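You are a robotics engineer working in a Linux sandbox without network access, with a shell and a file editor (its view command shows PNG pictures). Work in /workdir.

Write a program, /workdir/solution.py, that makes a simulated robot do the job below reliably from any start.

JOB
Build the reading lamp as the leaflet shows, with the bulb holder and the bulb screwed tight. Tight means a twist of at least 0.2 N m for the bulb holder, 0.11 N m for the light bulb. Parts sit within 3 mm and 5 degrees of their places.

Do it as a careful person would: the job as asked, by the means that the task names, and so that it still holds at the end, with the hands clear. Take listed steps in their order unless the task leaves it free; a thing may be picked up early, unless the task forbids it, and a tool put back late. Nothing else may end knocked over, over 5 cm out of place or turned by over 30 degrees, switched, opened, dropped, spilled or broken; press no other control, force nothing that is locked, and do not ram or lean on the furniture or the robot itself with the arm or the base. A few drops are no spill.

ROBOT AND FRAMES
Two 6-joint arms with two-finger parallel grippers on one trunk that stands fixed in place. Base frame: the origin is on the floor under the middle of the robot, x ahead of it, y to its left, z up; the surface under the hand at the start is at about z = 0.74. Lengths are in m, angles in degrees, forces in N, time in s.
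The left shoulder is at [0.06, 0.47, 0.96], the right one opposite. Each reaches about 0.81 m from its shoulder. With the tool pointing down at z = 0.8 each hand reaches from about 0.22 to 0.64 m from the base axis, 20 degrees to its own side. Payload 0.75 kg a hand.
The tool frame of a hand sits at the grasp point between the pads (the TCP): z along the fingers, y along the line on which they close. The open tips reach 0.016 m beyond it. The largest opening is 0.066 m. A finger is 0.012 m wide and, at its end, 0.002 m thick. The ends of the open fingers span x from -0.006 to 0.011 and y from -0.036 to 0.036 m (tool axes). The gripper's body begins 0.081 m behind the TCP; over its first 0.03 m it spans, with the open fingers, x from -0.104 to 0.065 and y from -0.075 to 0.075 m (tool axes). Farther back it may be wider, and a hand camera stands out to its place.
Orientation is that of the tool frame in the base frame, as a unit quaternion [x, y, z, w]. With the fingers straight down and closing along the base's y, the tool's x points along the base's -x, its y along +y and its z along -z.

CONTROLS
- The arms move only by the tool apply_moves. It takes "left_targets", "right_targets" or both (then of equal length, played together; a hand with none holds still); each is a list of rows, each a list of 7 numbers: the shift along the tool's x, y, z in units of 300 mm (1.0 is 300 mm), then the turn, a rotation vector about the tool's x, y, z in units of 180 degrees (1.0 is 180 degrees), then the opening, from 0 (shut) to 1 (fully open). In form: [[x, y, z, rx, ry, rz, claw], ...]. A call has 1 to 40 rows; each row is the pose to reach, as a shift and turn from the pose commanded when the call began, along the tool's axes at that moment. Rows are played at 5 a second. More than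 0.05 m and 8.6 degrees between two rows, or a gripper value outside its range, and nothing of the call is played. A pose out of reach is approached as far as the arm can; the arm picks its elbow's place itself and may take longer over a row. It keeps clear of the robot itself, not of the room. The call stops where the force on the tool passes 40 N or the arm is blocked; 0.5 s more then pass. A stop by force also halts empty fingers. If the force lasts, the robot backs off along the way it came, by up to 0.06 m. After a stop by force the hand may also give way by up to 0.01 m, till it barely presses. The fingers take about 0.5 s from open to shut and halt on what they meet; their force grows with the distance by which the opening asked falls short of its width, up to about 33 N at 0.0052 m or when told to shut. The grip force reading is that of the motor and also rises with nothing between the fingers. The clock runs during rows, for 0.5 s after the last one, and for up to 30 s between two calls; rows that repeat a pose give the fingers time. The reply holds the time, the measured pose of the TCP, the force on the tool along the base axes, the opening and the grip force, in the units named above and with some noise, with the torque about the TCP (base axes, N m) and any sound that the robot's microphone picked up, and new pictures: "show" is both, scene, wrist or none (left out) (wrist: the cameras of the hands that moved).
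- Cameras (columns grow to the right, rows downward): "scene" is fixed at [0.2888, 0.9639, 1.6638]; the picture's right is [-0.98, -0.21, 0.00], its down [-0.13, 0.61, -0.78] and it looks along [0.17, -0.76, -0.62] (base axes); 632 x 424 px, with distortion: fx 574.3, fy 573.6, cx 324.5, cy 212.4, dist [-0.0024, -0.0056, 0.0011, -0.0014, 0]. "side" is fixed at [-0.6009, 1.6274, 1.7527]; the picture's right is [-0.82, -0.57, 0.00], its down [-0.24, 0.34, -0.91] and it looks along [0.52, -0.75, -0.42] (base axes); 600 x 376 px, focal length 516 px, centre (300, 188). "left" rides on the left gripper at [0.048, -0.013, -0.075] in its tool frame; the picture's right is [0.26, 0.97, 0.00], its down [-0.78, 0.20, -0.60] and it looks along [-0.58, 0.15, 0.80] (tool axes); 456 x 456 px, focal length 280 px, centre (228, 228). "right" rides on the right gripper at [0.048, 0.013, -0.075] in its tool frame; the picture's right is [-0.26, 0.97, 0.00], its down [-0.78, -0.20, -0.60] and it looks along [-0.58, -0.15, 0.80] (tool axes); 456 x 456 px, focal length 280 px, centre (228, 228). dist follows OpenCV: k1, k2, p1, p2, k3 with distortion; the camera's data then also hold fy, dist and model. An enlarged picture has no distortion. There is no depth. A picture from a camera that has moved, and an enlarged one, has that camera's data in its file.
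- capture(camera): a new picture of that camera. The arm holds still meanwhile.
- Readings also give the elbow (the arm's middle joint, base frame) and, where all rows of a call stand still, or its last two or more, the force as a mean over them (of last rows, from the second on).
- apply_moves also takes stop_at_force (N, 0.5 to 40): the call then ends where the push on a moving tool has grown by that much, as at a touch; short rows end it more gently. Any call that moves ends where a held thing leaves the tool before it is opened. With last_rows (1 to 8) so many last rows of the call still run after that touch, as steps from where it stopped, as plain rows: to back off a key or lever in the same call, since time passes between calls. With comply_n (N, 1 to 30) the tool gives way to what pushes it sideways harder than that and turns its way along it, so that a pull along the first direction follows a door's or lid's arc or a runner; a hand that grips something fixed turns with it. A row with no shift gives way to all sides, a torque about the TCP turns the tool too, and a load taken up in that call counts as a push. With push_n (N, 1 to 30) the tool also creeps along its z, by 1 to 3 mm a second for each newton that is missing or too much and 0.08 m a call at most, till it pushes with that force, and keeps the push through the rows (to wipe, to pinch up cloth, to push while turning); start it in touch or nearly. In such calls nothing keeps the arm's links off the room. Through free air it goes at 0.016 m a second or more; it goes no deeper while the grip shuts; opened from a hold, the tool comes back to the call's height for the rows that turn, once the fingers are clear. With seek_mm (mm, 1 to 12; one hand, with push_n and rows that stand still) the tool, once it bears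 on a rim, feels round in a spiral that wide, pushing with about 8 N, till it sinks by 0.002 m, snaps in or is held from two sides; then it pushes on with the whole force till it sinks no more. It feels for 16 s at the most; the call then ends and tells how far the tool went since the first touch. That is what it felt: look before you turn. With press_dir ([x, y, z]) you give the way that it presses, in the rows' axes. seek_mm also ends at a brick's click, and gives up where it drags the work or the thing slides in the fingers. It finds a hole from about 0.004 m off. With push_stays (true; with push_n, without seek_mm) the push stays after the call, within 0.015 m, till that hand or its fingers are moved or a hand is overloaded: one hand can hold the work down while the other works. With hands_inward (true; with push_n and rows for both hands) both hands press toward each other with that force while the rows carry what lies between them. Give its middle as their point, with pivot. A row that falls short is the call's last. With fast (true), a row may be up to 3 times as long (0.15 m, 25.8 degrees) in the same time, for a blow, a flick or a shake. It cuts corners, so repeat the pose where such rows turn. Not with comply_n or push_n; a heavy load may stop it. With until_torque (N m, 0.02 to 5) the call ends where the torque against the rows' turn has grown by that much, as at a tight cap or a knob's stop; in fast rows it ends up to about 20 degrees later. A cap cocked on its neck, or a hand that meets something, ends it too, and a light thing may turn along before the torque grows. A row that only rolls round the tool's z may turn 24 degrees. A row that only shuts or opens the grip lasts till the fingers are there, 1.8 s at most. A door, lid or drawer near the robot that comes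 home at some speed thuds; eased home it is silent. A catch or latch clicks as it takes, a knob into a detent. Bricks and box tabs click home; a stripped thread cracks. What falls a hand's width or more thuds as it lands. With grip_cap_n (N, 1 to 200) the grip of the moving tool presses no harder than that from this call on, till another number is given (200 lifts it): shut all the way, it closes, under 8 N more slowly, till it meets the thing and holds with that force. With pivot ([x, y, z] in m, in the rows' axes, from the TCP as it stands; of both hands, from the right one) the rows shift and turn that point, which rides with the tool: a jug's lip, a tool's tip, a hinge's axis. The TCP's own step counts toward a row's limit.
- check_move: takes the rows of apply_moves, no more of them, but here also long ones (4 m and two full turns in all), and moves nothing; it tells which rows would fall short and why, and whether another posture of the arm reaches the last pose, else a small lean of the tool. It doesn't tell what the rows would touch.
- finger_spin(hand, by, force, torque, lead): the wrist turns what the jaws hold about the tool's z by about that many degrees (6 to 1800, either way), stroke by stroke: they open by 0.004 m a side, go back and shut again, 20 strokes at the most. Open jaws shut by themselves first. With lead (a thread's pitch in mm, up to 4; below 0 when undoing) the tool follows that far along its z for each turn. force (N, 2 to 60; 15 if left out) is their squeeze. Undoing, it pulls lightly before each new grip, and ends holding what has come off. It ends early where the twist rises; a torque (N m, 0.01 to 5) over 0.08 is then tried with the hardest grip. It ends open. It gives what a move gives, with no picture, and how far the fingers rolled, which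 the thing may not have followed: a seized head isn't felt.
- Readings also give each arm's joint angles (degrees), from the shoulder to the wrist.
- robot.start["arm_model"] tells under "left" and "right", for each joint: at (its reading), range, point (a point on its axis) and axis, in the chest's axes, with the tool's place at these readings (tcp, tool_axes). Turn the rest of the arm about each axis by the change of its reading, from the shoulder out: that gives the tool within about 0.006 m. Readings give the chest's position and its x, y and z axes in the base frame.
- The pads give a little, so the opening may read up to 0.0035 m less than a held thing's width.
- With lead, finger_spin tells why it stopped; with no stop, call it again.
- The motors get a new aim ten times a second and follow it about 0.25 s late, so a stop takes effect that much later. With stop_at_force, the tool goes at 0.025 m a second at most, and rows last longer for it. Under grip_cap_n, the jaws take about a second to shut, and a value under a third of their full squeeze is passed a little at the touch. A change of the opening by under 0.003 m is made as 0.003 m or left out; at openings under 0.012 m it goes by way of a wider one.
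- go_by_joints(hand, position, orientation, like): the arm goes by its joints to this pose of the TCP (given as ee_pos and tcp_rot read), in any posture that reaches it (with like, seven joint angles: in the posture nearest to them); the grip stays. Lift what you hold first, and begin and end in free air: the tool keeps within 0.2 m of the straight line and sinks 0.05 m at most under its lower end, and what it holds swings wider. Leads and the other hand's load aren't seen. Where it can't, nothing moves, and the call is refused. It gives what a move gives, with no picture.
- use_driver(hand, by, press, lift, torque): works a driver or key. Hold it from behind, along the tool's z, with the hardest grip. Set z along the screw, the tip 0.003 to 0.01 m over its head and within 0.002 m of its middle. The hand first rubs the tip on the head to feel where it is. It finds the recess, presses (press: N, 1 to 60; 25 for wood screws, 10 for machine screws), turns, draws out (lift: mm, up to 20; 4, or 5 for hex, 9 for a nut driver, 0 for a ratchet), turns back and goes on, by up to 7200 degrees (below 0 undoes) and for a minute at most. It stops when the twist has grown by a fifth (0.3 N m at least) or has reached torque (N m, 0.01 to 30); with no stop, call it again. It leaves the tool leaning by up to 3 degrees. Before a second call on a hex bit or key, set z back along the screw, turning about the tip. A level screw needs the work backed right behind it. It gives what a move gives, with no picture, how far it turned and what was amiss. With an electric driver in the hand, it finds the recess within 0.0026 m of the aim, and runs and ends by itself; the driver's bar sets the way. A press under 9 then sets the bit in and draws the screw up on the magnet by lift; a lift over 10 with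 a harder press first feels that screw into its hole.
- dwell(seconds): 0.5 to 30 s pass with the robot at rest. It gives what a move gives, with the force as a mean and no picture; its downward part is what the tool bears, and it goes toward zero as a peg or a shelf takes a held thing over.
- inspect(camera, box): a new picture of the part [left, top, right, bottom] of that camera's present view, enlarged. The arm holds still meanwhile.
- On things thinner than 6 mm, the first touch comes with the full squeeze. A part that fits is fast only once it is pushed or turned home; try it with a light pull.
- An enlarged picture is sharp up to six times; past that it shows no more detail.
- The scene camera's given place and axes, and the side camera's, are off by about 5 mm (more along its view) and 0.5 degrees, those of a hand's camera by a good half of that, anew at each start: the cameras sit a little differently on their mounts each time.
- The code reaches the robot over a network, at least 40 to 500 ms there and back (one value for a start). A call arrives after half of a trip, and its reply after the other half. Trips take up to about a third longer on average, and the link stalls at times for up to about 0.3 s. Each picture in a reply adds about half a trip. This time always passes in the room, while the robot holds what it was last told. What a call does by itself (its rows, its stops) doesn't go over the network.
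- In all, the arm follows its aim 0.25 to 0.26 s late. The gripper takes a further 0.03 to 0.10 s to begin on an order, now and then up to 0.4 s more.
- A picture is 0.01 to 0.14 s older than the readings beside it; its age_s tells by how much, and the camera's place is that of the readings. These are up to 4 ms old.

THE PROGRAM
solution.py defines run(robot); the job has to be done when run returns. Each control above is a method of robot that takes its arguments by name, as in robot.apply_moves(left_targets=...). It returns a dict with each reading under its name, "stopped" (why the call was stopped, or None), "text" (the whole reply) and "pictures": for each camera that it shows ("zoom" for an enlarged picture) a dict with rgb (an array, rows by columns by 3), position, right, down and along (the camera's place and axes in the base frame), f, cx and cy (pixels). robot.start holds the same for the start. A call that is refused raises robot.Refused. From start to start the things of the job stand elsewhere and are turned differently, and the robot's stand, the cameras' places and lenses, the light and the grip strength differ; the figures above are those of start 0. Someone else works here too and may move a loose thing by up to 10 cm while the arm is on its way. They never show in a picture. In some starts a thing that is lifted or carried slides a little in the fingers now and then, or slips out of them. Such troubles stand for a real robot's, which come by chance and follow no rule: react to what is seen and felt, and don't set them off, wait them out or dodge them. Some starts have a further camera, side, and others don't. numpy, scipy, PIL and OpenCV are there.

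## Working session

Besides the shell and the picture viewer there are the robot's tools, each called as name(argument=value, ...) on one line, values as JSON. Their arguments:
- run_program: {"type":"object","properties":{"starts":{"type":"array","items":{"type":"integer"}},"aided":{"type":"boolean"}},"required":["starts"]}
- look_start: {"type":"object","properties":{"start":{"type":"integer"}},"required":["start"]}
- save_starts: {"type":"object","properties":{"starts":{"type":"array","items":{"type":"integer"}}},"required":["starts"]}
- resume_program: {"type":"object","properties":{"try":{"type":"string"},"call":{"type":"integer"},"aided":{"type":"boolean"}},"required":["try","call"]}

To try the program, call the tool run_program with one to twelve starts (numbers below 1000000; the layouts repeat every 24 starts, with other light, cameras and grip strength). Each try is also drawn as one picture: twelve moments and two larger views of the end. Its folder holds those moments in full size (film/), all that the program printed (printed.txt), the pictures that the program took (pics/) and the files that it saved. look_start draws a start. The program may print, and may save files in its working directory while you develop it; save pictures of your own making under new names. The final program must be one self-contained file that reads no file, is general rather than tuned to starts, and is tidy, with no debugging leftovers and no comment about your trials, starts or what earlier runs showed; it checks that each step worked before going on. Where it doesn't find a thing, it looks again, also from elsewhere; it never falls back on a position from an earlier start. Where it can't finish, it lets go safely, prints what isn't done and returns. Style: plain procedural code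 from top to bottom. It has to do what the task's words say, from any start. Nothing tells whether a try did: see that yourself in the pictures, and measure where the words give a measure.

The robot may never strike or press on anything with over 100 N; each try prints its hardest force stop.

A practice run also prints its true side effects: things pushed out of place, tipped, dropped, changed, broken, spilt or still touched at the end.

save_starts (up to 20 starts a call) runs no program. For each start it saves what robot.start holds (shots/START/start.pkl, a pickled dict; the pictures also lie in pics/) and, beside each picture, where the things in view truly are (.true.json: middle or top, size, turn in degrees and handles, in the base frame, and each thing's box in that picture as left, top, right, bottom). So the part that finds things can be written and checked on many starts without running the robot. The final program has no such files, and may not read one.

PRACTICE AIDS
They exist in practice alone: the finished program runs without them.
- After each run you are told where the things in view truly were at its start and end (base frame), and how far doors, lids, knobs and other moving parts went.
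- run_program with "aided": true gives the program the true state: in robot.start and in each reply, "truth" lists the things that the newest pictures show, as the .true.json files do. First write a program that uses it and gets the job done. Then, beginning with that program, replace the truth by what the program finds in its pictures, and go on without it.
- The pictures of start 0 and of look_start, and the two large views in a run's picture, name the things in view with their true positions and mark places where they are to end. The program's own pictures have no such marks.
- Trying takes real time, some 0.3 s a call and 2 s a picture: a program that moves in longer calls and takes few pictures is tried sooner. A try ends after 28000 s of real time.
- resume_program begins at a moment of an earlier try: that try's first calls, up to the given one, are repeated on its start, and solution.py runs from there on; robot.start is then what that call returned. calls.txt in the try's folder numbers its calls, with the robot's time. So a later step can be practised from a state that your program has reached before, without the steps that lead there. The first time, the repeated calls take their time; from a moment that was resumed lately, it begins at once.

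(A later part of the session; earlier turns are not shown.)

```bash
cd /workdir; cat src/30_vision.py src/35_search.py src/40_calib.py
```

```text
# ---------------------------------------------------------------- outlines in pictures

def make_view(hand, picture, reading):
    """A hand camera's picture together with the joint angles and the opening at which it was taken."""
    arm = state[hand]
    R = camera_axes(picture) @ arm["camera_axes"].T
    guess = np.radians(reading[hand + "_joint angles"])[arm["real"]]
    view = {"hand": hand, "q": solve_joints(hand, picture["position"] - R @ arm["camera_at"], R, guess),
            "opening": reading[hand + "_gripper_width"], "f": picture["f"],
            "centre": np.array([picture["cx"], picture["cy"]]) - 0.5,
            "image": cv2.GaussianBlur(np.asarray(picture["rgb"], np.float32), (0, 0), 0.8)}
    return placed_view(view)


def placed_view(view):
    view["eye"], view["axes"] = true_camera(view["hand"], view["q"])
    view["tool"] = true_tool(view["hand"], view["q"])
    view["fingers"] = [ConvexHull(finger_corners(side, view["opening"], 1.2 * MM)).equations for side in (1, -1)]
    return view


def project(view, points):
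    local = (points - view["eye"]) @ view["axes"]
    return view["centre"] + view["f"] * local[..., :2] / np.maximum(local[..., 2:], 1e-3)


def sample(image, pixels):
    flat = pixels.reshape(-1, pixels.shape[-2], 2).astype(np.float32)
    values = cv2.remap(image, flat[..., 0], flat[..., 1], cv2.INTER_LINEAR, borderMode=cv2.BORDER_REPLICATE)
    return values.reshape(pixels.shape[:-1] + image.shape[2:])


def in_frame(view, pixels, margin=3):
    rows, columns = view["image"].shape[:2]
    return (pixels > margin).all(-1) & (pixels < [columns - 1 - margin, rows - 1 - margin]).all(-1)


def thing(kind, p, R=None):
    """A part with the middle of its underside at p."""
    return {"kind": kind, "p": np.array(p, float), "R": np.eye(3) if R is None else R}


def without(parts, part):
    return [other for other in parts if other is not part]


def section(kind):
    return np.array(SECTION[kind], float) * MM


def radius(kind):
    return section(kind)[:, 0].max()


def height(kind):
    return section(kind)[:, 1].max()


def round_outline(kind, eye, spacing):
    """Points and tangents (in the part's axes) of the silhouette and the sharp rims seen from the eye."""
    corners = section(kind)
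    sides = np.roll(corners, -1, 0) - corners
    normals = np.c_[sides[:, 1], -sides[:, 0]] / np.linalg.norm(sides, axis=1)[:, None]
    away, bearing = math.hypot(eye[0], eye[1]) + 1e-9, math.atan2(eye[1], eye[0])
    points, tangents = [], []
    for i, (r, z) in enumerate(corners):
        before, after = normals[i - 1], normals[i]
        if r > 0:
            angle = np.linspace(0, 2 * np.pi, max(16, int(2 * np.pi * r / spacing)), endpoint=False)
            faces = [n[0] * (away * np.cos(angle) - r) + n[1] * (eye[2] - z) > 0 for n in (before, after)]
            convex = before[0] * after[1] - before[1] * after[0] > 0
            seen = ((faces[0] != faces[1]) & convex) | (faces[0] & faces[1] & (before @ after < 0.75))
            c, s = np.cos(angle[seen] + bearing), np.sin(angle[seen] + bearing)
            points.append(np.c_[r * c, r * s, np.full(len(c), z)])
            tangents.append(np.c_[-s, c, 0 * c])
        grazing = (r * after[0] - after[1] * (eye[2] - z)) / (after[0] * away) if after[0] > 0.05 else 2
        if abs(grazing) < 1:
            count = int(np.linalg.norm(sides[i]) / spacing + 0.7)
            line = corners[i] + (np.arange(count)[:, None] + 0.5) / max(count, 1) * sides[i]
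            for angle in (bearing + math.acos(grazing), bearing - math.acos(grazing)):
                c, s = math.cos(angle), math.sin(angle)
                points.append(np.c_[line[:, 0] * c, line[:, 0] * s, line[:, 1]])
                tangents.append(np.tile(unit([sides[i][0] * c, sides[i][0] * s, sides[i][1]]), (count, 1)))
    return np.vstack(points), np.vstack(tangents)


def slab_outline(eye, spacing):
    half, top = radius("slab"), height("slab")
    run = np.arange(-half + spacing, half - spacing / 2, spacing)[:, None]
    points, tangents = [], []
    for out in np.array([[1, 0, 0], [0, 1, 0], [-1, 0, 0], [0, -1, 0]], float):
        along = np.cross(UP, out)
        for z in (top, 0) if eye @ out > half else (top,):
            points.append(out * half + UP * z + run * along)
            tangents.append(np.tile(along, (len(run), 1)))
    return np.vstack(points), np.vstack(tangents)


def hidden_by_part(part, points, eye):
    """Which of the points the part hides from the eye."""
    kind = part["kind"]
    if kind not in state["solids"]:
        solid = np.zeros((900, 460), np.uint8)
        cv2.fillPoly(solid, [np.round(section(kind) / MM * 5 * 16).astype(np.int32) + [0, 16 * 5]], 1, shift=4)
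        state["solids"][kind] = cv2.erode(solid, np.ones((3, 3), np.uint8)) > 0
    start = (points - part["p"]) @ part["R"]
    ray = (eye - points) @ part["R"]
    ray /= np.linalg.norm(ray, axis=1)[:, None]
    wide = section(kind)[:, 0].max()
    flat = np.maximum((ray[:, :2] ** 2).sum(1), 1e-6)
    nearest = -(start[:, :2] * ray[:, :2]).sum(1) / flat
    half = wide / np.sqrt(flat)
    near, far = np.maximum(nearest - half, 0.8 * MM), np.clip(nearest + half, 0.8 * MM, 0.4)
    close = np.linalg.norm(start[:, :2] + nearest[:, None] * ray[:, :2], axis=1) < wide
    steps = near[close, None] + np.maximum(far - near, 0)[close, None] * np.linspace(0, 1, 60)
    local = start[close, None] + steps[..., None] * ray[close, None]
    row = np.clip(local[..., 2] / MM * 5 + 5.5, 0, 899).astype(int)
    column = np.clip(np.hypot(local[..., 0], local[..., 1]) / MM * 5 + 0.5, 0, 459).astype(int)
    close[close] = state["solids"][kind][row, column].any(1)
    return close


def finger_corners(side, opening, grow=0.0):
    corners = np.array(FINGER, float) * MM
    corners += grow * np.sign(corners - corners[:4].mean(0) + [0, 0, 1 * MM])
    return (corners + [0, opening / 2, 0]) * [1, side, 1]


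def hidden_by_fingers(view, points):
    hidden = np.zeros(len(points), bool)
    p, R = view["tool"]
    eye, local = (view["eye"] - p) @ R, (points - p) @ R
    for planes in view["fingers"]:
        a = planes[:, :3] @ eye + planes[:, 3]
        b = local @ planes[:, :3].T + planes[:, 3]
        cross = a / np.where(np.abs(a - b) < 1e-12, 1e-12, a - b)
        hidden |= np.where(b < a, cross, 0).max(1) < np.where(b > a, cross, 1).min(1)
    return hidden


def outline(parts, view, others=(), spacing=None):
    """The visible outline of the parts: points in the base frame, their pixels and the normals there."""
    points, tangents = [], []
    for part in parts:
        eye = (view["eye"] - part["p"]) @ part["R"]
        gap = spacing or max(0.6 * MM, radius(part["kind"]) / 25, 2 * np.linalg.norm(eye) / view["f"])
        local, along = slab_outline(eye, gap) if part["kind"] == "slab" else round_outline(part["kind"], eye, gap)
        points.append(part["p"] + local @ part["R"].T)
        tangents.append(along @ part["R"].T)
    points, tangents = np.vstack(points), np.vstack(tangents)
    for part in list(parts) + list(others):
        keep = ~hidden_by_part(part, points, view["eye"])
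        points, tangents = points[keep], tangents[keep]
    pixels = project(view, points)
    along = project(view, points + 1e-4 * tangents) - pixels
    normals = along[:, ::-1] * [1, -1] / (np.linalg.norm(along, axis=1)[:, None] + 1e-12)
    visible = in_frame(view, pixels) & ~hidden_by_fingers(view, points)
    return points, pixels, normals, visible


def find_edges(view, pixels, normals, reach):
    """For each outline point, how far along its normal the best edge lies, and how clear it is (0 to 1)."""
    step = max(0.5, reach / 16)
    offsets = np.arange(-round(reach / step) - 2, round(reach / step) + 3) * step
    line = pixels[:, None] + offsets[None, :, None] * normals[:, None]
    across = normals[:, None, ::-1] * [1, -1]
    colours = sum(sample(view["image"], line + k * across) for k in (-1.2, 0, 1.2)) / 3
    slope = (colours[:, 2:] - colours[:, :-2]) / (2 * step) / (colours.mean(1, keepdims=True) + 25)
    strength = np.linalg.norm(slope, axis=2)
    middle, offsets = strength[:, 1:-1], offsets[2:-2]
    peak = (middle >= strength[:, :-2]) & (middle > strength[:, 2:])
    clear = middle ** 2 / (middle ** 2 + 0.04 ** 2)
    best = (peak * clear * middle ** 0.25 * np.exp(-(offsets / reach) ** 2)).argmax(1)
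    rows = np.arange(len(pixels))
    a, b, c = (strength[rows, best + k] for k in (0, 1, 2))
    fine = np.clip((a - c) / np.minimum(2 * (a - 2 * b + c), -1e-9), -0.5, 0.5)
    return offsets[best] + fine * step, clear[rows, best] * peak[rows, best]


def moved(part, pivot, shift, rotvec):
    R = turned(rotvec)
    return thing(part["kind"], pivot + shift + R @ (part["p"] - pivot), R @ part["R"])


def middle_of(part):
    return part["p"] + part["R"][:, 2] * (section(part["kind"])[0, 1] + height(part["kind"])) / 2


def fit_outline(parts, views, spread, reaches, others=()):
    """Shift and turn the parts as one body till their outline lies on the edges in the views.

    spread: how far the body may be off (3 shifts, 3 turns); reaches: how far edges are sought (m), pass
    by pass. Gives the moved parts and the share of the outline that found an edge.
    """
    pivot, total, share = middle_of(parts[0]), np.zeros(6), 0.0
    for reach in reaches:
        J, miss, clear, scale = [], [], [], []
        for view in views:
            points, pixels, normals, visible = outline(parts, view, others)
            if visible.sum() < 8:
                continue
            points, pixels, normals = points[visible], pixels[visible], normals[visible]
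            per_m = view["f"] / np.median((points - view["eye"]) @ view["axes"][:, 2])
            span = max(reach * per_m, 1.5)
            offset, weight = find_edges(view, pixels, normals, span)
            pull = np.stack([((project(view, points + 1e-5 * e) - pixels) * normals).sum(1) for e in np.eye(3)], 1) / 1e-5
            J.append(np.c_[pull, np.cross(points - pivot, pull)])
            miss.append(offset)
            clear.append(weight)
            scale.append(np.full(len(offset), max(span / 4, 0.5)))
        if not J:
            return parts, 0.0
        J, miss, clear, scale = np.vstack(J), np.concatenate(miss), np.concatenate(clear), np.concatenate(scale)
        step = np.zeros(6)
        for soft in (4, 2, 1, 1, 1):
            w = clear / (1 + ((miss - J @ step) / (soft * scale)) ** 2) ** 2 / (2 * scale) ** 2
            step = np.linalg.solve((J.T * w) @ J + np.diag(1 / np.square(spread)), (J.T * w) @ miss - total / np.square(spread))
        share = float(np.mean(clear * (np.abs(miss - J @ step) < 1.6 * scale)))
        parts = [moved(part, pivot, step[:3], step[3:]) for part in parts]
        pivot, total = pivot + step[:3], total + step
    return parts, share


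# ---------------------------------------------------------------- taking pictures and searching them

def look(hand):
    reply = call("capture", camera=hand)
    return make_view(hand, reply["pictures"][hand], state["reading"])


def look_closely(hand, points):
    """An enlarged picture that takes in the points."""
    size, f = state[hand]["lens"]
    eye, axes = true_camera(hand, joints(hand))
    pixels = project({"eye": eye, "axes": axes, "f": f, "centre": np.full(2, size / 2)}, np.asarray(points))
    low, high = np.clip(pixels.min(0), 0, size), np.clip(pixels.max(0), 0, size)
    half = np.clip((high - low).max() / 2 + 4, size / 10, size / 2)
    middle = np.clip((low + high) / 2, half, size - half)
    reply = call("inspect", camera=hand, box=[int(round(x)) for x in np.r_[middle - half, middle + half]])
    return make_view(hand, reply["pictures"]["zoom"], state["reading"])


def around(part, margin):
    """Points on a cylinder that encloses the part with a margin."""
    r, angle = radius(part["kind"]) + margin, np.linspace(0, 2 * np.pi, 12, endpoint=False)
    local = [[r * math.cos(a), r * math.sin(a), z] for a in angle for z in (-margin / 2, height(part["kind"]) + margin / 2)]
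    return part["p"] + np.array(local) @ part["R"].T


def edge_field(view, shrink):
    """Strength and doubled direction of the edges, and the colours, in the picture shrunk by a factor."""
    cache = view.setdefault("fields", {})
    if shrink not in cache:
        image = cv2.GaussianBlur(view["image"], (0, 0), 0.5 * shrink)
        level = cv2.GaussianBlur(image, (0, 0), 2 * shrink) + 25
        gx, gy = (cv2.Sobel(image, cv2.CV_32F, *way) * (shrink / 8) / level for way in ((1, 0), (0, 1)))
        power = (gx * gx + gy * gy).sum(2) + 0.05 ** 2
        field = np.dstack([(gx * gx - gy * gy).sum(2) / power, 2 * (gx * gy).sum(2) / power])
        cache[shrink] = cv2.GaussianBlur(field, (0, 0), 0.6 * shrink)
    return cache[shrink]


def hues(image):
    r, g, b = np.moveaxis(np.log(image + 3), -1, 0)
    return np.stack([r - g, g - b, g], -1)


def measure_tint(views):
    """The colour of the table in these pictures: the median of their brighter pixels."""
    pixels = hues(np.concatenate([view["image"][::8, ::8].reshape(-1, 3) for view in views]))
    return np.median(pixels[pixels[:, 2] > np.percentile(pixels[:, 2], 60)], 0)


def colour_field(view, kind):
    """How well each pixel's colour suits the part's material (0 to 1)."""
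    cache = view.setdefault("fields", {})
    material = MATERIAL[kind]
    if material not in cache:
        values = hues(view["image"]) - state[view["hand"]]["tint"]
        boxes = np.array(COLOUR[material], np.float32)
        beyond = [np.maximum(np.maximum(box[:, 0] - values, values - box[:, 1]), 0) for box in boxes]
        cache[material] = np.max([1 / (1 + ((gap / np.float32([0.04, 0.07, 0.12])) ** 2).sum(2)) for gap in beyond], 0)
    return cache[material]


def match(view, part, shifts, others=()):
    """How well the part, moved by each of the shifts, matches the picture's edges and colours, and how much of it shows."""
    kind = part["kind"]
    depth = (middle_of(part) - view["eye"]) @ view["axes"][:, 2]
    if depth < 0.04 or not in_frame(view, project(view, middle_of(part)), -30):
        return np.zeros(len(shifts)), 0.0
    spacing = max(radius(kind) / 7, 2 * MM)
    points, pixels, normals, visible = outline([part], view, others, spacing)
    shown = visible.sum() / len(outline([part], view, (), spacing)[0] if others else points)
    if shown < 0.4:
        return np.zeros(len(shifts)), 0.0
    rim = ConvexHull(pixels).vertices
    low, high = points[rim].min(0), points[rim].max(0)
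    middle = (low + high) / 2 if kind != "rod" else points[rim] * UP + part["p"] * (1 - UP)
    inside = np.vstack([(middle + (points[rim] - middle) * share)[visible[rim]] for share in (0.45, 0.8)])
    outside = (middle + (points[rim] - middle) * 1.3)[visible[rim]]
    if len(outside) < 3:
        return np.zeros(len(shifts)), 0.0
    field = edge_field(view, max(1, round(min(radius(kind), 30 * MM) * view["f"] / depth / 13)))
    doubled = np.c_[normals[:, 0] ** 2 - normals[:, 1] ** 2, 2 * normals[:, 0] * normals[:, 1]][visible]
    pixels = project(view, points[visible] + shifts[:, None])
    score = np.maximum(((sample(field, pixels) * doubled).sum(2) * in_frame(view, pixels)).mean(1), 0)
    score *= 0.15 + 0.85 * sample(colour_field(view, kind), project(view, inside + shifts[:, None])).mean(1)
    if MATERIAL[kind] in ("brass", "cherry", "green"):
        score *= 1 - 0.8 * sample(colour_field(view, kind), project(view, outside + shifts[:, None])).mean(1)
    return score, shown


def best_match(views, body, half, others=()):
    """The best place for a body of parts within a square of this half width, and its mean score in the views."""
    pitch = min(max(radius(body[0]["kind"]) / 12, 1.8 * MM), 3 * MM)
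    line = np.linspace(-half, half, 2 * math.ceil(half / pitch) + 1)
    shifts = np.stack(np.meshgrid(line, line, [0.0]), -1).reshape(-1, 3)
    matches = [match(view, part, shifts, without([*body, *others], part)) for view in views for part in body]
    scores = sum(score * shown for score, shown in matches) / max(sum(shown for _, shown in matches), 0.3 + 0.4 * len(matches))
    return float(scores.max()), [thing(part["kind"], part["p"] + shifts[scores.argmax()], part["R"]) for part in body]


def tiles_around(centre, within):
    """Middles and half width of squares that cover the work area within a distance of the centre."""
    tile = 0.05
    count = math.ceil(within / tile - 0.5)
    steps = [np.array([dx, dy, 0]) * tile for dx in range(-count, count + 1) for dy in range(-count, count + 1)]
    places = [centre + step for step in steps if np.linalg.norm(step) < within + tile * 0.71]
    return [p for p in places if (WORK_AREA[0] < p[:2]).all() and (p[:2] < WORK_AREA[1]).all()], min(tile / 2, within)


def search(views, kind, centre, within, others=(), count=1):
    """The best places for an upright part within a distance of the centre: a list of (score, part)."""
    places, half = tiles_around(centre, within)
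    best = []
    for score, (part,) in sorted((best_match(views, [thing(kind, p)], half, others) for p in places), key=lambda entry: -entry[0]):
        if len(best) < count and score > 0 and not any(overlap(part, other) for _, other in best):
            best.append((score, part))
    return best


def search_foot(views, centre, within):
    """The score, place and turn of the best match for the foot's slab and rod."""
    places, half = tiles_around(centre, within)
    matches = (best_match(views, [thing(kind, p, turned(UP * yaw)) for kind in ("rod", "slab")], half)
               for p in places for yaw in np.radians(np.arange(0, 90, 7.5)))
    score, (rod, _) = max(matches, key=lambda entry: entry[0])
    return score, rod


def overlap(part, other):
    return np.linalg.norm((part["p"] - other["p"])[:2]) < 0.75 * (radius(part["kind"]) + radius(other["kind"]))


def resting(kind):
    """The height of a part's underside as it is laid out."""
    return TABLE if kind in ("rod", "slab") else TRAY + 4 * MM if kind == "bulb" else TRAY


def identify(views, kinds, centre, within, known=()):
    """Find the parts of these kinds, the clearest first, and no two in one place."""
    candidates = [entry for kind in sorted(set(kinds)) for entry in search(views, kind, np.r_[centre[:2], resting(kind)], within, count=4)]
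    parts = []
    for score, part in sorted(candidates, key=lambda entry: -entry[0]):
        wanted = [other["kind"] for other in parts].count(part["kind"]) < kinds.count(part["kind"])
        if score > 0.3 and wanted and not any(overlap(part, other) for other in [*parts, *known]):
            part["score"] = score
            parts.append(part)
    return parts


# ---------------------------------------------------------------- calibration

def measure_mount(hand, views):
    """The camera's mounting error as told by the open fingers' edges, and its information matrix."""
    arm = state[hand]
    grey = np.median([view["image"].mean(2, keepdims=True) for view in views], 0)
    view = {"f": views[0]["f"], "centre": views[0]["centre"], "image": 60 * np.log(grey + 8)}
    points, ahead = [], []
    for side in (1, -1):
        corners = finger_corners(side, views[0]["opening"])
        for a, b, first, last in FINGER_EDGES:
            for line, lead in ((points, 0), (ahead, 0.01)):
                line.extend(corners[a] + (corners[b] - corners[a]) * (np.linspace(first, last, 16)[:, None] + lead))

    def pixels_at(mount, line):
        placed = {**view, "eye": arm["camera_at"] + mount[:3], "axes": turned(mount[3:]) @ arm["camera_axes"]}
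        return project(placed, np.array(line))

    mount, spread = np.zeros(6), np.array([3 * MM, 3 * MM, 4 * MM, 0.005, 0.005, 0.005])
    for reach in (24, 16, 10, 6, 3, 2, 2):
        pixels = pixels_at(mount, points)
        normals = (pixels_at(mount, ahead) - pixels)[:, ::-1] * [1, -1]
        normals /= np.linalg.norm(normals, axis=1)[:, None]
        miss, clear = find_edges(view, pixels, normals, reach)
        J = np.stack([((pixels_at(mount + 1e-6 * e, points) - pixels) * normals).sum(1) / 1e-6 for e in np.eye(6)], 1)
        w = (clear > 0.02) / (1 + (2 * miss / reach) ** 2) / max(reach / 2, 2) ** 2
        information = (J.T * w) @ J + np.diag(spread ** -2)
        mount += np.linalg.solve(information, (J.T * w) @ miss - mount / spread ** 2)
    return mount, information


def adjust():
    """Find the joint offsets, the cameras' mounts and the parts' places that best explain all sightings."""
    sightings, noise = state["sightings"], 0.0015
    views = {id(view): view for view, _, _ in sightings}
    parts = list({id(part): part for _, part, _ in sightings}.values())
    index = {id(part): i for i, part in enumerate(parts)}
    middles = np.array([middle_of(part) for part in parts])

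    def misses(x):
        errors = dict(zip(HANDS, x[:2 * ERRORS].reshape(2, -1)))
        cameras = {key: true_camera(view["hand"], view["q"], errors[view["hand"]]) for key, view in views.items()}
        places = middles + x[2 * ERRORS:].reshape(-1, 3)
        local = np.array([(places[index[id(part)]] - cameras[id(view)][0]) @ cameras[id(view)][1] for view, part, _ in sightings])
        return (local[:, :2] / local[:, 2:] - [ray for _, _, ray in sightings]) / noise

    x = np.r_[state["left"]["errors"], state["right"]["errors"], np.zeros(middles.size)]
    expected = np.concatenate([np.r_[np.zeros(6), state[hand]["mount"][0], np.zeros(3)] for hand in HANDS] + [np.zeros(middles.size)])
    offsets, gripper = np.diag(np.radians([2, 0.7, 0.7, 3, 2, 3]) ** -2), np.eye(3) / (1.2 * MM) ** 2
    prior = block_diag(*[block_diag(offsets, state[hand]["mount"][1], gripper) for hand in HANDS],
                       *[np.diag(np.array([0.1, 0.1, 0.5 * MM]) ** -2)] * len(parts))
    for soft in (30, 10, 4, 2, 1.5, 1.5):
        now = misses(x)
        J = np.stack([(misses(x + 1e-6 * e) - now).ravel() / 1e-6 for e in np.eye(len(x))], 1)
        w = np.repeat(1 / (1 + (now ** 2).sum(1) / soft ** 2), 2)
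        x = x - np.linalg.solve((J.T * w) @ J + prior, (J.T * w) @ now.ravel() + prior @ (x - expected))
    for hand, errors in zip(HANDS, x[:2 * ERRORS].reshape(2, -1)):
        state[hand]["errors"] = errors
    for part, shift in zip(parts, x[2 * ERRORS:].reshape(-1, 3)):
        part["p"][:2] += shift[:2]
    for view in views.values():
        placed_view(view)
    return np.linalg.norm(misses(x), axis=1) * noise


def sight(view, parts, others, reaches):
    """The direction in which the view shows the middle of the first of these parts, which are about there, or None."""
    points, _, _, visible = outline(parts, view, others)
    if len(points) < 20 or visible.mean() < 0.75:
        return None
    fitted, share = fit_outline(parts, [view], [0.01, 0.01, 0.01, 1e-5, 1e-5, 0.03], reaches, others)
    local = (middle_of(fitted[0]) - view["eye"]) @ view["axes"]
    return local[:2] / local[2] if share > 0.3 else None


def calibrate(hand, views, parts):
    """Calibrate an arm from views of the parts, and correct the parts' places."""
    arm, earlier = state[hand], [entry for entry in state["sightings"] if entry[0]["hand"] != hand]
    arm["mount"] = measure_mount(hand, views)
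    arm["errors"][6:12] = arm["mount"][0]
    rough = [(view, part, sight(view, [found], [], (4 * MM, 2 * MM))) for view in map(placed_view, views) for part in parts
             for score, found in search([view], part["kind"], part["p"], 0.06) if score > 0.25]
    state["sightings"] = earlier + [entry for entry in rough if entry[2] is not None]
    adjust()
    for reaches in ((4 * MM, 2 * MM, MM), (2 * MM, MM)):
        fine = [(view, part, sight(view, [part], without(parts, part), reaches)) for view in map(placed_view, views) for part in parts]
        state["sightings"] = earlier + [entry for entry in fine if entry[2] is not None]
        misses = adjust()[len(earlier):]
    if len(misses) < 12 or np.median(misses) > 0.004:
        raise Trouble(f"the {hand} arm's pictures do not agree with each other")
    state['dbg'] = misses
```

```bash
cd /workdir; cat src/45_travel.py src/50_survey.py src/60_handling.py
```

```text
# ---------------------------------------------------------------- keeping clear

def lamp():
    """The parts of the lamp as it stands now."""
    foot = state["foot"]
    return [thing(kind, foot["p"] + foot["R"][:, 2] * seat, foot["R"]) for kind, seat in state["built"]] if foot else []


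def on_axis(level):
    return state["foot"]["p"] + state["foot"]["R"][:, 2] * level


def level_of(part):
    """The height of a part's underside along the lamp."""
    return (part["p"] - state["foot"]["p"]) @ state["foot"]["R"][:, 2]


def clearance(p, R, width, parts, held=None):
    """The least distance between the gripper at this pose, with what it holds, and the parts or the table."""
    fingers = [a + (b - a) * share for side in (1, -1) for corners in [finger_corners(side, width)]
               for a, b in zip(corners[:4], corners[4:]) for share in np.linspace(0, 1.35, 12)]
    body = [(x, y, -0.081) for x in np.linspace(-0.104, 0.065, 18) for y in np.linspace(-0.075, 0.075, 16)]
    camera = [(x, y, -0.07) for x in (0.03, 0.05, 0.07) for y in (-0.03, -0.01, 0.01, 0.03)]
    points = p + np.vstack([fingers, body, camera, around(held, 0) if held else np.zeros((0, 3))]) @ R.T
    least = points[:, 2].min() - TABLE
    for part in parts:
        local = (points - part["p"]) @ part["R"]
        aside = np.hypot(local[:, 0], local[:, 1]) - radius(part["kind"]) * (1.42 if part["kind"] == "slab" else 1)
        above = np.maximum(local[:, 2] - height(part["kind"]), -local[:, 2])
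        least = min(least, (np.hypot(np.maximum(aside, 0), np.maximum(above, 0)) + np.minimum(np.maximum(aside, above), 0)).min())
    return least


def way_is_clear(hand, stops):
    """Whether the hand passes everything no closer than it begins or ends, when it goes through these postures."""
    parts = state["loose"] + lamp()
    room = [clearance(*true_tool(hand, a + (b - a) * share), opening(hand), parts, state[hand]["held"])
            for a, b in zip(stops, stops[1:]) for share in np.linspace(0, 1, 25)]
    return min(room) > min(0.03, 0.7 * room[0], 0.7 * room[-1])


def high_above(hand, q):
    """A posture well above everything, on the same bearing as q."""
    p, R = true_tool(hand, q)
    shoulder = state[hand]["point"][1] * (1 - UP)
    for reach in (1, 0.9, 0.8, 0.7, 0.6):
        high = posture(hand, shoulder + (p * (1 - UP) - shoulder) * reach + UP * max(p[2], 1.12), R)
        if high is not None:
            return high
    return q


def jump(hand, p, R):
    """Go to a pose in free air, by way of higher postures where something is in the way."""
    start, end = joints(hand), posture(hand, np.asarray(p, float), R)
    if end is None:
        raise Trouble(f"the {hand} hand cannot reach {np.round(p, 3)}")
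    over = [high_above(hand, start), high_above(hand, end)]
    for stops in ([end], [over[0], end], [over[1], end], [*over, end]):
        if way_is_clear(hand, [start, *stops]):
            for q in stops:
                swing_to(hand, q)
            return
    raise Trouble(f"the {hand} hand has no clear way to {np.round(p, 3)}")


def rise(hand, level):
    """Lift the tool to this height, drawing it toward the shoulder where it would be out of reach."""
    at, R = tool(hand)
    for pull in np.arange(0, 0.2, 0.02):
        high = at * (1 - UP) + UP * level - heading(bearing(hand, at)) * pull
        if level > at[2] and posture(hand, high, R) is not None:
            return glide(hand, high, step=0.02)


def side_of(hand):
    return 1 if hand == "left" else -1


def park(hand):
    p = np.array([0.3, 0.38 * side_of(hand), 1.08])
    jump(hand, p, attitude(bearing(hand, p), 10))


# ---------------------------------------------------------------- finding things

# Where a hand looks from: swing and tilt of the tool, its roll (degrees) and the camera's distance.
VANTAGES = [(0, 0, 0, 0.36), (0, 0, 75, 0.28), (50, 30, 100, 0.27), (0, 35, 160, 0.27), (0, 25, 0, 0.3),
            (-50, 30, -100, 0.27), (0, 0, -75, 0.28), (0, 0, 0, 0.26)]
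FOOT_VANTAGES = [(0, 35, 120, 0.33), (0, 25, 0, 0.33), (-25, 35, -100, 0.33), (25, 45, 60, 0.36)]


def aim(hand, target, vantage):
    """Point the hand's camera at the target from a vantage; False where the arm cannot."""
    arm, (swing, tilt, roll, distance) = state[hand], vantage
    R = attitude(bearing(hand, target) + swing, tilt, roll)
    p = target - R @ (distance * arm["camera_axes"] @ unit([0, -0.32, 1]) + arm["camera_at"])
    if posture(hand, p, R) is None or p[2] < 0.91 or clearance(p, R, FULL_OPEN, state["loose"] + lamp()) < 0.03:
        return False
    jump(hand, p, R)
    return True


def loose_parts(hand):
    return [part for part in state["loose"] if part["kind"] in KINDS[hand]]


def middle_of_side(hand):
    """Where the hand's parts lie, or the middle of its half of the work area if none is known."""
    places = [part["p"] for part in loose_parts(hand)] or [[0.53, 0.3 * side_of(hand), TABLE]]
    return np.r_[np.mean(places, 0)[:2], TABLE + 0.03]


def survey(hand):
    """Find the parts on the hand's side, and calibrate the arm on them."""
    views = []
    for vantage in VANTAGES:
        if aim(hand, middle_of_side(hand), vantage):
            views.append(look(hand))
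            state[hand]["tint"] = measure_tint(views)
            missing = list((Counter(KINDS[hand]) - Counter(part["kind"] for part in state["loose"])).elements())
            state["loose"] += identify(views[-1:], missing, middle_of_side(hand), 0.3, state["loose"])
    calibrate(hand, views, loose_parts(hand))


def find(hand, part):
    """Look over the hand's loose parts again, from one place after another, till this part has been seen."""
    for centre in (middle_of_side(hand), np.r_[part["p"][:2], TABLE + 0.03]):
        for vantage in VANTAGES:
            if not aim(hand, centre, vantage):
                continue
            view, seen, missing = look(hand), [], []
            for each in loose_parts(hand):
                score, (found,) = best_match([view], [each], 4 * MM, without(state["loose"], each))
                (seen if score > 0.3 else missing).append(each)
            for found in identify([view], [each["kind"] for each in missing], centre, 0.27, seen + lamp()[:1]):
                each = min((each for each in missing if each["kind"] == found["kind"]), key=lambda each: np.linalg.norm(each["p"] - found["p"]))
                each.update(found)
                seen, missing = seen + [each], without(missing, each)
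            if any(each is part for each in seen):
                return
    raise Trouble(f"the {part['kind']} cannot be found")


def refit_lamp(views, others=(), reaches=(5, 3, 2, 1, 0.6)):
    """Correct the lamp's place by the views, if they show it; gives the share of its outline that they show."""
    before, top = state["foot"], state["built"][-1][1]
    state["foot"] = thing("rod", on_axis(top) - UP * top, turned(UP * turn_of(before["R"])[2]))
    parts, share = fit_outline(lamp()[::-1], views, [8 * MM, 8 * MM, 3 * MM, 0.006, 0.006, 0.05], np.array(reaches) * MM, others)
    state["foot"] = parts[-1] if share > 0.3 else before
    return share


def find_foot(hand, centre, within):
    """Find the foot and measure it from two sides; gives the views."""
    views = []
    for vantage in FOOT_VANTAGES:
        if not aim(hand, np.r_[centre[:2], TABLE + 0.07], vantage):
            continue
        view = look(hand)
        if not views:
            score, foot = search_foot([view], np.r_[centre[:2], TABLE], within)
            if score < 0.42:
                within = 0.15
                continue
            state["foot"], centre = foot, foot["p"]
        views.append(view)
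        if refit_lamp(views[-1:], reaches=(12, 8, 5, 3, 2)) < 0.45 or refit_lamp(views) < 0.45:
            views, within = [], 0.15
        if len(views) == 2:
            return views
    if not views:
        raise Trouble("the foot cannot be found")
    return views


# ---------------------------------------------------------------- picking up

# The grip on each part: its height on the part, the tool's x and z there (mm), and the tool's tilts, best first.
GRIP = {"collar": (8, 3.5, 12, (35, 28, 40, 20)), "ball": (18, 3, 9, (30, 38, 22)), "ring": (8, 3.5, 12, (25, 32, 15, 38)),
        "drum": (13, 3, 10, (30, 38, 22)), "cone": (8.5, 3.5, 12, (25, 32, 15, 38)), "dish": (9, 3.5, 12, (25, 32, 15, 38)),
        "holder": (22, 0.7, 12, (0,)), "bulb": (41, 0.7, 9, (0,)), "sleeve": (62, 3, 12, (0,)), "shade": (46, 3, 11, (22, 28, 15, 34))}


def grip_width(kind):
    return 0.02 if kind == "shade" else 2 * radius(kind)


def grip_place(part, R):
    level, x, z, _ = GRIP[part["kind"]]
    return part["p"] + part["R"][:, 2] * level * MM - R @ [x * MM, 0, z * MM]


def plan_grip(hand, part):
    """The tool's attitude and opening with which the part can best be reached past its neighbours."""
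    tilts, others, best = GRIP[part["kind"]][3], without(state["loose"], part) + lamp(), (0, None, None)
    for spare in (0.022, 0.012):
        width = min(grip_width(part["kind"]) + spare, FULL_OPEN)
        for tilt in tilts:
            for swing in (0, 20, -20, 40, -40, 60, -60) + ((90, -90, 120, -120) if tilt == 0 else ()):
                R = attitude(bearing(hand, part["p"]) + swing, tilt)
                way = [grip_place(part, R) - R[:, 2] * back for back in (0, 0.03, 0.06, 0.09)]
                room = min(clearance(p, R, width, others) for p in way)
                if room > best[0] and all(posture(hand, p, R) is not None for p in way[::3]):
                    best = room, R, width
                    if room > 6 * MM:
                        return R, width
    if best[1] is None:
        raise Trouble(f"the {part['kind']} cannot be reached")
    return best[1:]


def refit_loose(part, views):
    """Correct a loose part's place by close views."""
    others = without(state["loose"], part)
    score, (found,) = best_match(views[-1:], [part], 12 * MM, others)
    (found,), share = fit_outline([found], views, [4 * MM, 4 * MM, 4 * MM, 1e-5, 1e-5, 1e-5], np.array([4, 2.5, 1.5, 1, 0.6]) * MM, others)
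    note("refit", part["kind"], score, share, found["p"], found["p"] - part["p"])
    if score < 0.15 or share < 0.3:
        raise Trouble(f"the {part['kind']} is no longer where it was seen")
    part["p"] = found["p"]


def held_part(hand):
    """The part in the hand, where it is now."""
    p, R = tool(hand)
    held = state[hand]["held"]
    return thing(held["kind"], p + R @ held["p"], R @ held["R"])


def hold(hand, part):
    p, R = tool(hand)
    state[hand]["held"] = thing(part["kind"], R.T @ (part["p"] - p), R.T @ part["R"])


def holding(hand):
    return abs(opening(hand) + 1.5 * MM - grip_width(state[hand]["held"]["kind"])) < 4.5 * MM


def refit_held(hand, view, others=()):
    """Measure how the part lies in the fingers."""
    before = held_part(hand)
    (found,), share = fit_outline([before], [view], [3 * MM] * 3 + [0.06] * 3, np.array([5, 3, 2, 1.2, 0.8, 0.5, 0.4]) * MM, others)
    note("held", found["kind"], share, found["p"] - before["p"], "tilt", np.degrees(found["R"][:2, 2]), opening(hand))
    if share < 0.25 or not holding(hand):
        raise Trouble(f"the {found['kind']} does not lie in the fingers")
    hold(hand, found)


def pick(hand, part):
    """Take a loose part up, measuring its place on the way down and again in the fingers."""
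    R, width = plan_grip(hand, part)
    stands_out = height(part["kind"]) - GRIP[part["kind"]][0] * MM
    jump(hand, grip_place(part, R) - R[:, 2] * 0.09 + UP * 0.03, R)
    views = [look_closely(hand, around(part, 0.02))]
    refit_loose(part, views)
    glide(hand, grip_place(part, R) - R[:, 2] * max(0.035, stands_out + 0.02), R)
    views.append(look_closely(hand, around(part, 0.012)))
    refit_loose(part, views)
    set_opening(hand, width)
    settle(hand, grip_place(part, R) - R[:, 2] * (stands_out + 0.01), R, 1.2 * MM, 3 * MM)
    settle(hand, grip_place(part, R), R, 0.7 * MM, MM)
    set_opening(hand, 0)
    hold(hand, part)
    state["loose"] = without(state["loose"], part)
    if not holding(hand):
        raise Trouble(f"the fingers missed the {part['kind']}")
    glide(hand, tool(hand)[0] + UP * 0.03)
    refit_held(hand, look_closely(hand, around(held_part(hand), 0.008)))


def let_go(hand):
    """Open the fingers and draw them back."""
    state[hand]["held"] = None
    set_opening(hand, FULL_OPEN)
    p, R = tool(hand)
    glide(hand, p - R[:, 2] * 0.03)
```

```bash
cd /workdir; cat src/70_build.py dev/hooks.py dev/e22.py dev/mk.sh dev/sh.py dev/ov.py dev/ld.py; ls runs | tail -8; ls runs/026_start8
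```

```text
# ---------------------------------------------------------------- the foot

WORK_PLACE = np.array([0.3, -0.08, TABLE])


def rod_grip(p):
    """The right hand's pose that holds the rod of a foot standing at p."""
    R = attitude(bearing("right", p), 65)
    return np.r_[p[:2], TABLE + 0.068] + R[:, 2] * 0.006, R


def slide_foot():
    """Take the rod low down and draw the foot over the table toward the work place."""
    p, R = rod_grip(state["foot"]["p"])
    jump("right", p - R[:, 2] * 0.1 + UP * 0.12, R)
    glide("right", p - R[:, 2] * 0.08, R)
    if refit_lamp([look("right")]) < 0.4:
        raise Trouble("the foot is no longer where it was seen")
    start = state["foot"]["p"]
    settle("right", *rod_grip(start), 1.5 * MM, 3 * MM)
    set_opening("right", 0)
    if not 4 * MM < opening("right") < 12 * MM:
        raise Trouble("the fingers missed the rod")
    p, R = rod_grip(WORK_PLACE + unit(WORK_PLACE - start) * 8 * MM)
    glide("right", p, R, step=0.009)
    glide("right", tool("right")[0] * (1 - UP) + p * UP)


def fetch_foot():
    """Bring the foot, which is too heavy to lift, to where both hands reach it from above; gives views of it there."""
    centre, within = np.array([0.52, -0.05, TABLE]), 0.15
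    for _ in range(7):
        views = find_foot("right", centre, within)
        if np.linalg.norm(state["foot"]["p"] - WORK_PLACE) < 0.025:
            return views
        try:
            slide_foot()
            within = 0.025
        except Trouble as trouble:
            print(f"Again, as {trouble}.")
            within = 0.15
        centre, R = tool("right")
        set_opening("right", FULL_OPEN)
        glide("right", centre - R[:, 2] * 0.07)
        glide("right", tool("right")[0] + UP * 0.13)
        state["foot"] = thing("rod", np.r_[centre[:2], TABLE])
    raise Trouble("the foot could not be brought within reach")


def link_arms(views):
    """Bring both arms into one frame by their views of the foot."""
    foot = thing("rod", np.r_[state["foot"]["p"][:2], TABLE])
    for hand_views, parts in views:
        state["sightings"] += [(view, foot, ray) for view in hand_views for ray in [sight(view, parts, [], (2 * MM, MM))] if ray is not None]
    adjust()
    state["foot"]["p"] = foot["p"]


# ---------------------------------------------------------------- setting parts on the lamp

# Sideways offsets to try, one after another, where a part does not go in.
NUDGES = np.array([(0, 0, 0), (0, 0, 0), (1, 0, 0), (-1, 0, 0), (0, 1, 0), (0, -1, 0)]) * 1.3 * MM


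def tool_for(hand, p):
    """The tool's pose that holds the part upright with its underside at p, the fingers leaning away from the shoulder."""
    held, axis = state[hand]["held"], state["foot"]["R"][:, 2]
    up = held["R"][:, 2]
    across = unit(np.array([0, 1, 0]) - up * up[1])
    wanted = unit(np.cross(axis, heading(bearing(hand, state["foot"]["p"]))))
    R = np.c_[axis, wanted, np.cross(axis, wanted)] @ np.c_[up, across, np.cross(up, across)].T
    return p - R @ held["p"], R


def carry(hand, level, back, aside):
    """Carry the held part to a height beside the lamp's axis, and see from there that the lamp is in its place."""
    azimuth = bearing(hand, state["foot"]["p"])
    p, R = tool_for(hand, on_axis(level) - heading(azimuth) * back + heading(azimuth + 90 * side_of(hand)) * aside)
    rise(hand, tool(hand)[0][2] + 0.87 - held_part(hand)["p"][2])
    jump(hand, p, R)
    view = look(hand)
    refit_held(hand, view)
    share = refit_lamp([view], [held_part(hand)], (8, 5, 3, 2, 1, 0.6))
    note("lamp", share, on_axis(level))
    return view


def sight_over(hand, level, views=()):
    """Measure the held part and the lamp under it in one close picture."""
    top = thing("dish", on_axis(level - 0.03))
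    view = look_closely(hand, np.vstack([around(held_part(hand), 0.005), around(top, 0), on_axis(level)]))
    refit_held(hand, view)
    share = refit_lamp([*views, view], [held_part(hand)], (3, 2, 1, 0.6))
    note("lamp", share, on_axis(level), np.degrees(state["foot"]["R"][:2, 2]))


def insert(hand, entry, depth):
    """Bring the held part over the level at which it meets the lamp, and lower it by the depth that it should go in."""
    for nudge in NUDGES:
        glide(hand, *tool_for(hand, on_axis(entry + 0.012)))
        sight_over(hand, entry)
        settle(hand, *tool_for(hand, on_axis(entry + 0.004) + nudge))
        glide(hand, *tool_for(hand, on_axis(entry - depth - 0.002) + nudge), step=0.004)
        note("in", entry - level_of(held_part(hand)), depth)
        if level_of(held_part(hand)) < entry - depth / 2:
            return
    raise Trouble(f"the {state[hand]['held']['kind']} does not go on")


def withdraw(hand):
    """Let go of the part on the lamp and lift the hand clear of it."""
    top = max(part["p"][2] + height(part["kind"]) for part in [*lamp(), held_part(hand)])
    let_go(hand)
    p, R = tool(hand)
    glide(hand, p * (1 - UP) + UP * max(top + 0.045, p[2]) - R[:, 2] * (1 - UP) * 0.04, step=0.02)


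def thread_on(hand, seat):
    """Slip the held part over the rod, and lower it as far as the gripper can follow."""
    kind, tip = state[hand]["held"]["kind"], height("rod")
    view = carry(hand, tip + 0.05, 0.05, 0)
    glide(hand, *tool_for(hand, on_axis(tip + 0.035)))
    sight_over(hand, tip, [view])
    insert(hand, tip, 0.013)
    level = seat + 0.001
    while clearance(*tool_for(hand, on_axis(level)), grip_width(kind), lamp()[:1]) < 0.006 and level < tip - 0.02:
        level += 0.002
    glide(hand, *tool_for(hand, on_axis(level)), step=0.006)
    note("down", level - seat, level_of(held_part(hand)) - level)
    withdraw(hand)


def set_sleeve(hand, seat):
    """Lower the sleeve over the bulb into the dish."""
    top = level_of(lamp()[-1]) + height("bulb")
    carry(hand, top + 0.02, 0.02, 0.07)
    glide(hand, *tool_for(hand, on_axis(top + 0.015)))
    sight_over(hand, top)
    settle(hand, *tool_for(hand, on_axis(top + 0.008)), 1.5 * MM, 3 * MM)
    insert(hand, seat + 0.01, 0.01)
    withdraw(hand)


def set_shade(hand, seat):
    """Set the shade on the sleeve."""
    carry(hand, seat + 0.03, 0.02, 0.13)
    glide(hand, *tool_for(hand, on_axis(seat + 0.025)))
    refit_held(hand, look(hand))
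    settle(hand, *tool_for(hand, on_axis(seat + 0.012)))
    glide(hand, *tool_for(hand, on_axis(seat - 0.012)), step=0.004)
    note("shade", level_of(held_part(hand)))
    withdraw(hand)


# ---------------------------------------------------------------- screwing

# For each screwed part: the level at which it meets the lamp, how far it slips in before the thread
# takes, the thread's pitch (mm), the twist that counts as tight and the twist to aim for (N m).
THREAD = {"holder": (167, 7, 1.25, 0.2, 0.3), "bulb": (189, 5.5, 2.5, 0.11, 0.18)}
STROKE = 115
PUSH = 12


def regrip(hand):
    """Let go of the part being screwed, turn the hand back, and take the part again by its middle."""
    part, axis = held_part(hand), -state["foot"]["R"][:, 2]
    play(hand, [holding_at(hand, joints(hand))] * 2)
    set_opening(hand, grip_width(part["kind"]) + 0.016)
    for share in (0.5, 1):
        turn_about(hand, joints(hand), middle_of(part), axis, (-STROKE - math.degrees(joints(hand)[5])) * share)
    view = look_closely(hand, around(part, 0.012))
    (found,), share = fit_outline([part], [view], [3 * MM, 3 * MM, 1.5 * MM, 0.02, 0.02, 0.02], np.array([6, 4, 3, 2, 1.2, 0.8, 0.5]) * MM)
    note("regrip", share, found["p"], found["p"] - part["p"], np.degrees(found["R"][:2, 2]))
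    if share < 0.25:
        raise Trouble(f"the {part['kind']} does not stand on its thread")
    found = thing(part["kind"], middle_of(found) + axis * height(part["kind"]) / 2, state["foot"]["R"])
    state["foot"]["p"] = state["foot"]["p"] + (found["p"] - on_axis(level_of(found)))
    R = turned(np.cross(tool(hand)[1][:, 2], axis)) @ tool(hand)[1]
    settle(hand, grip_place(found, R), R)
    set_opening(hand, 0)
    hold(hand, found)
    if not holding(hand):
        raise Trouble(f"the fingers missed the {part['kind']}")


def stroke(hand, readings):
    """Turn the part on till the wrist is at its end or the twist has risen; gives the highest twist met."""
    _, _, pitch, _, aim_for = THREAD[state[hand]["held"]["kind"]]
    q, pivot, axis = joints(hand), middle_of(held_part(hand)), -state["foot"]["R"][:, 2]
    twists, loaded = [0.0], 0
    while math.degrees(q[5]) < STROKE and loaded < 9 and np.mean(twists[-3:]) < aim_for:
        q = turn_about(hand, q, pivot, axis, 5 if twists[-1] > 0.07 or loaded > 1 else 16, pitch * MM, PUSH)
        readings.append(state["reading"][hand + "_moment"][2])
        twists.append(readings[-1] - np.median(readings[:30]))
        loaded = loaded + 1 if np.mean(twists[-2:]) > 0.07 else 0
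    note("stroke", np.round(twists, 2), tool(hand)[0] - true_tool(hand, q)[0])
    return max(np.convolve(twists, np.ones(3) / 3))


def screw_on(hand, seat):
    """Set the held part on its thread and turn it, stroke by stroke, till it is tight."""
    kind = state[hand]["held"]["kind"]
    entry, slip, _, tight, aim_for = THREAD[kind]
    view = carry(hand, entry * MM + 0.04, 0.0, 0.04)
    glide(hand, *tool_for(hand, on_axis(entry * MM + 0.03)))
    sight_over(hand, entry * MM, [view])
    insert(hand, entry * MM, slip * MM)
    readings, peaks = [], []
    for _ in range(14):
        peaks.append(stroke(hand, readings))
        if peaks[-1] >= aim_for or sum(peak > 0.6 * tight for peak in peaks) >= 4:
            break
        regrip(hand)
    play(hand, [holding_at(hand, joints(hand))] * 2)
    note("screwed", kind, np.round(peaks, 2), np.median(readings[:30]), level_of(held_part(hand)) - seat)
    withdraw(hand)
    if max(peaks) < tight:
        raise Trouble(f"the {kind} does not get tight")

# ======== development hooks (not part of the final program)
import pickle,time,traceback,copy,base64
np.set_printoptions(precision=4,suppress=True,linewidth=200)
LOG=[]; BASE=[0]
_call=call
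def note(*a):
    print('  #%d'%(len(LOG)-1+BASE[0]),*[(np.round(x,4) if isinstance(x,(np.ndarray,float,np.floating)) else x) for x in a])
def _rec(name,r,args):
    rec={k:v for k,v in state['reading'].items() if k not in('arm_model','pictures') and ' times; ' not in k}
    rec['tag']=name; rec['n']=len(LOG)+BASE[0]; rec['args']={k:v for k,v in args.items() if 'targets' not in k}
    rec['errors']={h:state[h]['errors'].copy() for h in HANDS if h in state}
    rec['pictures']={c:{k:(cv2.imencode('.png',np.ascontiguousarray(v))[1] if k=='rgb' else v) for k,v in p.items()} for c,p in r.get('pictures',{}).items()}
    LOG.append(rec)
def _snap():
    if LOG: LOG[-1]['state']=copy.deepcopy({k:v for k,v in state.items() if k not in('robot','reading','solids','sightings')})
def call(name,**a):
    _snap()
    r=_call(name,**a); _rec(name,r,a)
    if r['stopped']: note('[stopped]',name,r['stopped'])
    return r
def dump(): _snap(); pickle.dump(LOG,open('log.pkl','wb'))
TN={'brass collar':'collar','cherry ball':'ball','brass ring':'ring','marble drum':'drum','cherry cone':'cone','brass dish':'dish','bulb holder':'holder','light bulb':'bulb','opal sleeve':'sleeve','lamp shade':'shade','lamp foot':'rod'}
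def truth(kind): return [t for t in state['reading'].get('truth',[]) if TN.get(t['name'])==kind]
def tell(*kinds,camera='scene'):
    call('capture',camera=camera)
    for k in kinds:
        for t in truth(k): note('TRUE',{a:b for a,b in t.items() if a not in('size','box')})
def show(h,tag=''):
    S=state['reading']; note(tag,'t',S['t'],h,'p',np.round(tool(h)[0],4),'F',S[h+'_wrist_force'],'M',S[h+'_moment'],'w',S[h+'_gripper_width'],'g',S[h+'_grip_force'],'q',S[h+'_joint angles'])
def extra(r):
    return ' | '.join(l for l in r['text'].split('\n') if not l.startswith(('left_','right_','chest','t:','left joints','right joints')))
def dev_begin(robot):
    state.update(robot=robot,reading={k:v for k,v in robot.start.items() if k!='pictures'},solids={},sightings=[])
    if 'SAVED' in globals():
        s=pickle.loads(base64.b64decode(SAVED)); BASE[0]=s.pop('n'); state.update(s)
    else:
        for h in HANDS: state[h]=load_arm(robot.start,h)
    _rec('start',robot.start,{}); LOG[0]['start']={k:v for k,v in robot.start.items()}
def build(kind,seat):
    hand='left' if kind in KINDS['left'] else 'right'
    for _ in range(5):
        part=[p for p in state['loose'] if p['kind']==kind][0]
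        try:
            find(hand,part); pick(hand,part)
            {'holder':screw_on,'bulb':screw_on,'sleeve':set_sleeve,'shade':set_shade}.get(kind,thread_on)(hand,seat)
            state['built'].append((kind,seat)); look(hand); tell(kind,'rod')
            return
        except Trouble as e:
            note('AGAIN',e)
            if state[hand]['held']:
                if holding(hand): raise
                part['p']=np.r_[held_part(hand)['p'][:2],resting(kind)]; state['loose'].append(part); note('DROP at',held_part(hand)['p'])
                call('dwell',seconds=2); tell(kind)
            let_go(hand); rise(hand,.95)
    raise Trouble('gave up')
def run(robot):
    dev_begin(robot)
    try:
        if 'foot' not in state:
            state.update(loose=[],sightings=[],foot=None,built=[('rod',0),('slab',0)])
            for h in HANDS: park(h)
            for h in HANDS:
                survey(h); note(h,np.percentile(state['dbg']*280,[50,90]),np.degrees(state[h]['errors'][:6]).round(2),state[h]['errors'][12:],len(loose_parts(h))); park(h)
            seen=[(fetch_foot(),lamp())]; note('foot',state['foot']['p']); park('right')
            seen.append((find_foot('left',state['foot']['p'],.05),lamp())); note('foot',state['foot']['p'])
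            link_arms(seen)
        for kind,seat in STEPS[len(state['built'])-2:]:
            if kind=='dish': park('left')
            note('=====',kind); build(kind,seat*MM)
        park('right'); print('DONE')
    except Trouble as e: print('TROUBLE',e)
    except Exception: traceback.print_exc()
    finally: dump()
#!/bin/bash
# mk.sh exp.py [run call] : library + hooks + experiment (+ saved state for resume_program)
cd /workdir; cat src/[0-8]*.py dev/hooks.py dev/$1 > solution.py
if [ -n "$2" ]; then python3 - "$2" "$3" >> solution.py <<'P'
import sys,pickle,base64
L=pickle.load(open(f'/workdir/runs/{sys.argv[1]}/log.pkl','rb')); n=int(sys.argv[2])
s=dict([r for r in L if r['n']==n][0]['state']); s['n']=n
print('SAVED=%r'%base64.b64encode(pickle.dumps(s)))
P
fi
python3 -m py_compile solution.py
# sh.py run n1 n2 ... : sheet of the pictures of these calls
from ld import *
import sys
L={r['n']:r for r in load(sys.argv[1])}
ns=[int(x) for x in sys.argv[2:]]
ims=[np.clip(pic(L[n])['rgb']*1.3,0,255).astype(np.uint8) for n in ns]
for i,n in zip(ims,ns): cv2.putText(i,str(n),(5,25),0,.8,(255,0,0),2)
sheet(ims,'a.png',cols=min(len(ns),3),size=(420,420))
# ov.py run n1 n2 ... : pictures with the outlines of what the program believed after that call
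from vz import *
run=sys.argv[1]; L={r['n']:r for r in load(run)}; state['solids']={}
ims=[]
for n in map(int,sys.argv[2:]):
    r=L[n]; state.update(r['state']); state['reading']=r; h=r['args']['camera']
    v=make_view(h,pic(r),r); parts=lamp()+state['loose']
    if state[h].get('held') is not None and opening(h)<.064 and r[h+'_grip_force']>5: parts.append(held_part(h))
    im=draw(v,parts,scale=456/v['image'].shape[0],gain=1.5); cv2.putText(im,str(n),(5,25),0,.8,(255,0,0),2); ims.append(im)
sheet(ims,'a.png',cols=min(3,len(ims)),size=(456,456))
import pickle,cv2,numpy as np
np.set_printoptions(precision=4,suppress=True,linewidth=200)
def load(run):
    L=pickle.load(open(f'/workdir/runs/{run}/log.pkl','rb'))
    return L
def pic(rec,c=None):
    p=dict(rec['pictures'][c or list(rec['pictures'])[0]]); p['rgb']=cv2.imdecode(p['rgb'],1); return p
def proj(c,P):
    d=np.array(P)-c['position']; z=d@c['along']
    return np.stack([c['cx']+c['f']*(d@c['right'])/z,c['cy']+c['f']*(d@c['down'])/z],-1)
def sheet(ims,name,cols=3,size=None):
    size=size or (max(i.shape[1] for i in ims),max(i.shape[0] for i in ims))
    out=[]
    for i in ims:
        s=min(size[0]/i.shape[1],size[1]/i.shape[0]); j=cv2.resize(i,None,fx=s,fy=s,interpolation=cv2.INTER_AREA if s<1 else cv2.INTER_CUBIC) if s!=1 else i
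        o=np.zeros((size[1],size[0],3),np.uint8); o[:j.shape[0],:j.shape[1]]=j[:size[1],:size[0]]; out.append(o)
    while len(out)%cols: out.append(out[0]*0)
    cv2.imwrite(name,np.vstack([np.hstack(out[k:k+cols]) for k in range(0,len(out),cols)])[...,::-1])
020_start1
021_start1
022_start1
023_start1
024_start1
025_start1
026_start1
026_start8
calls.txt
film
film.png
log.pkl
pics
printed.txt
solution.py
```

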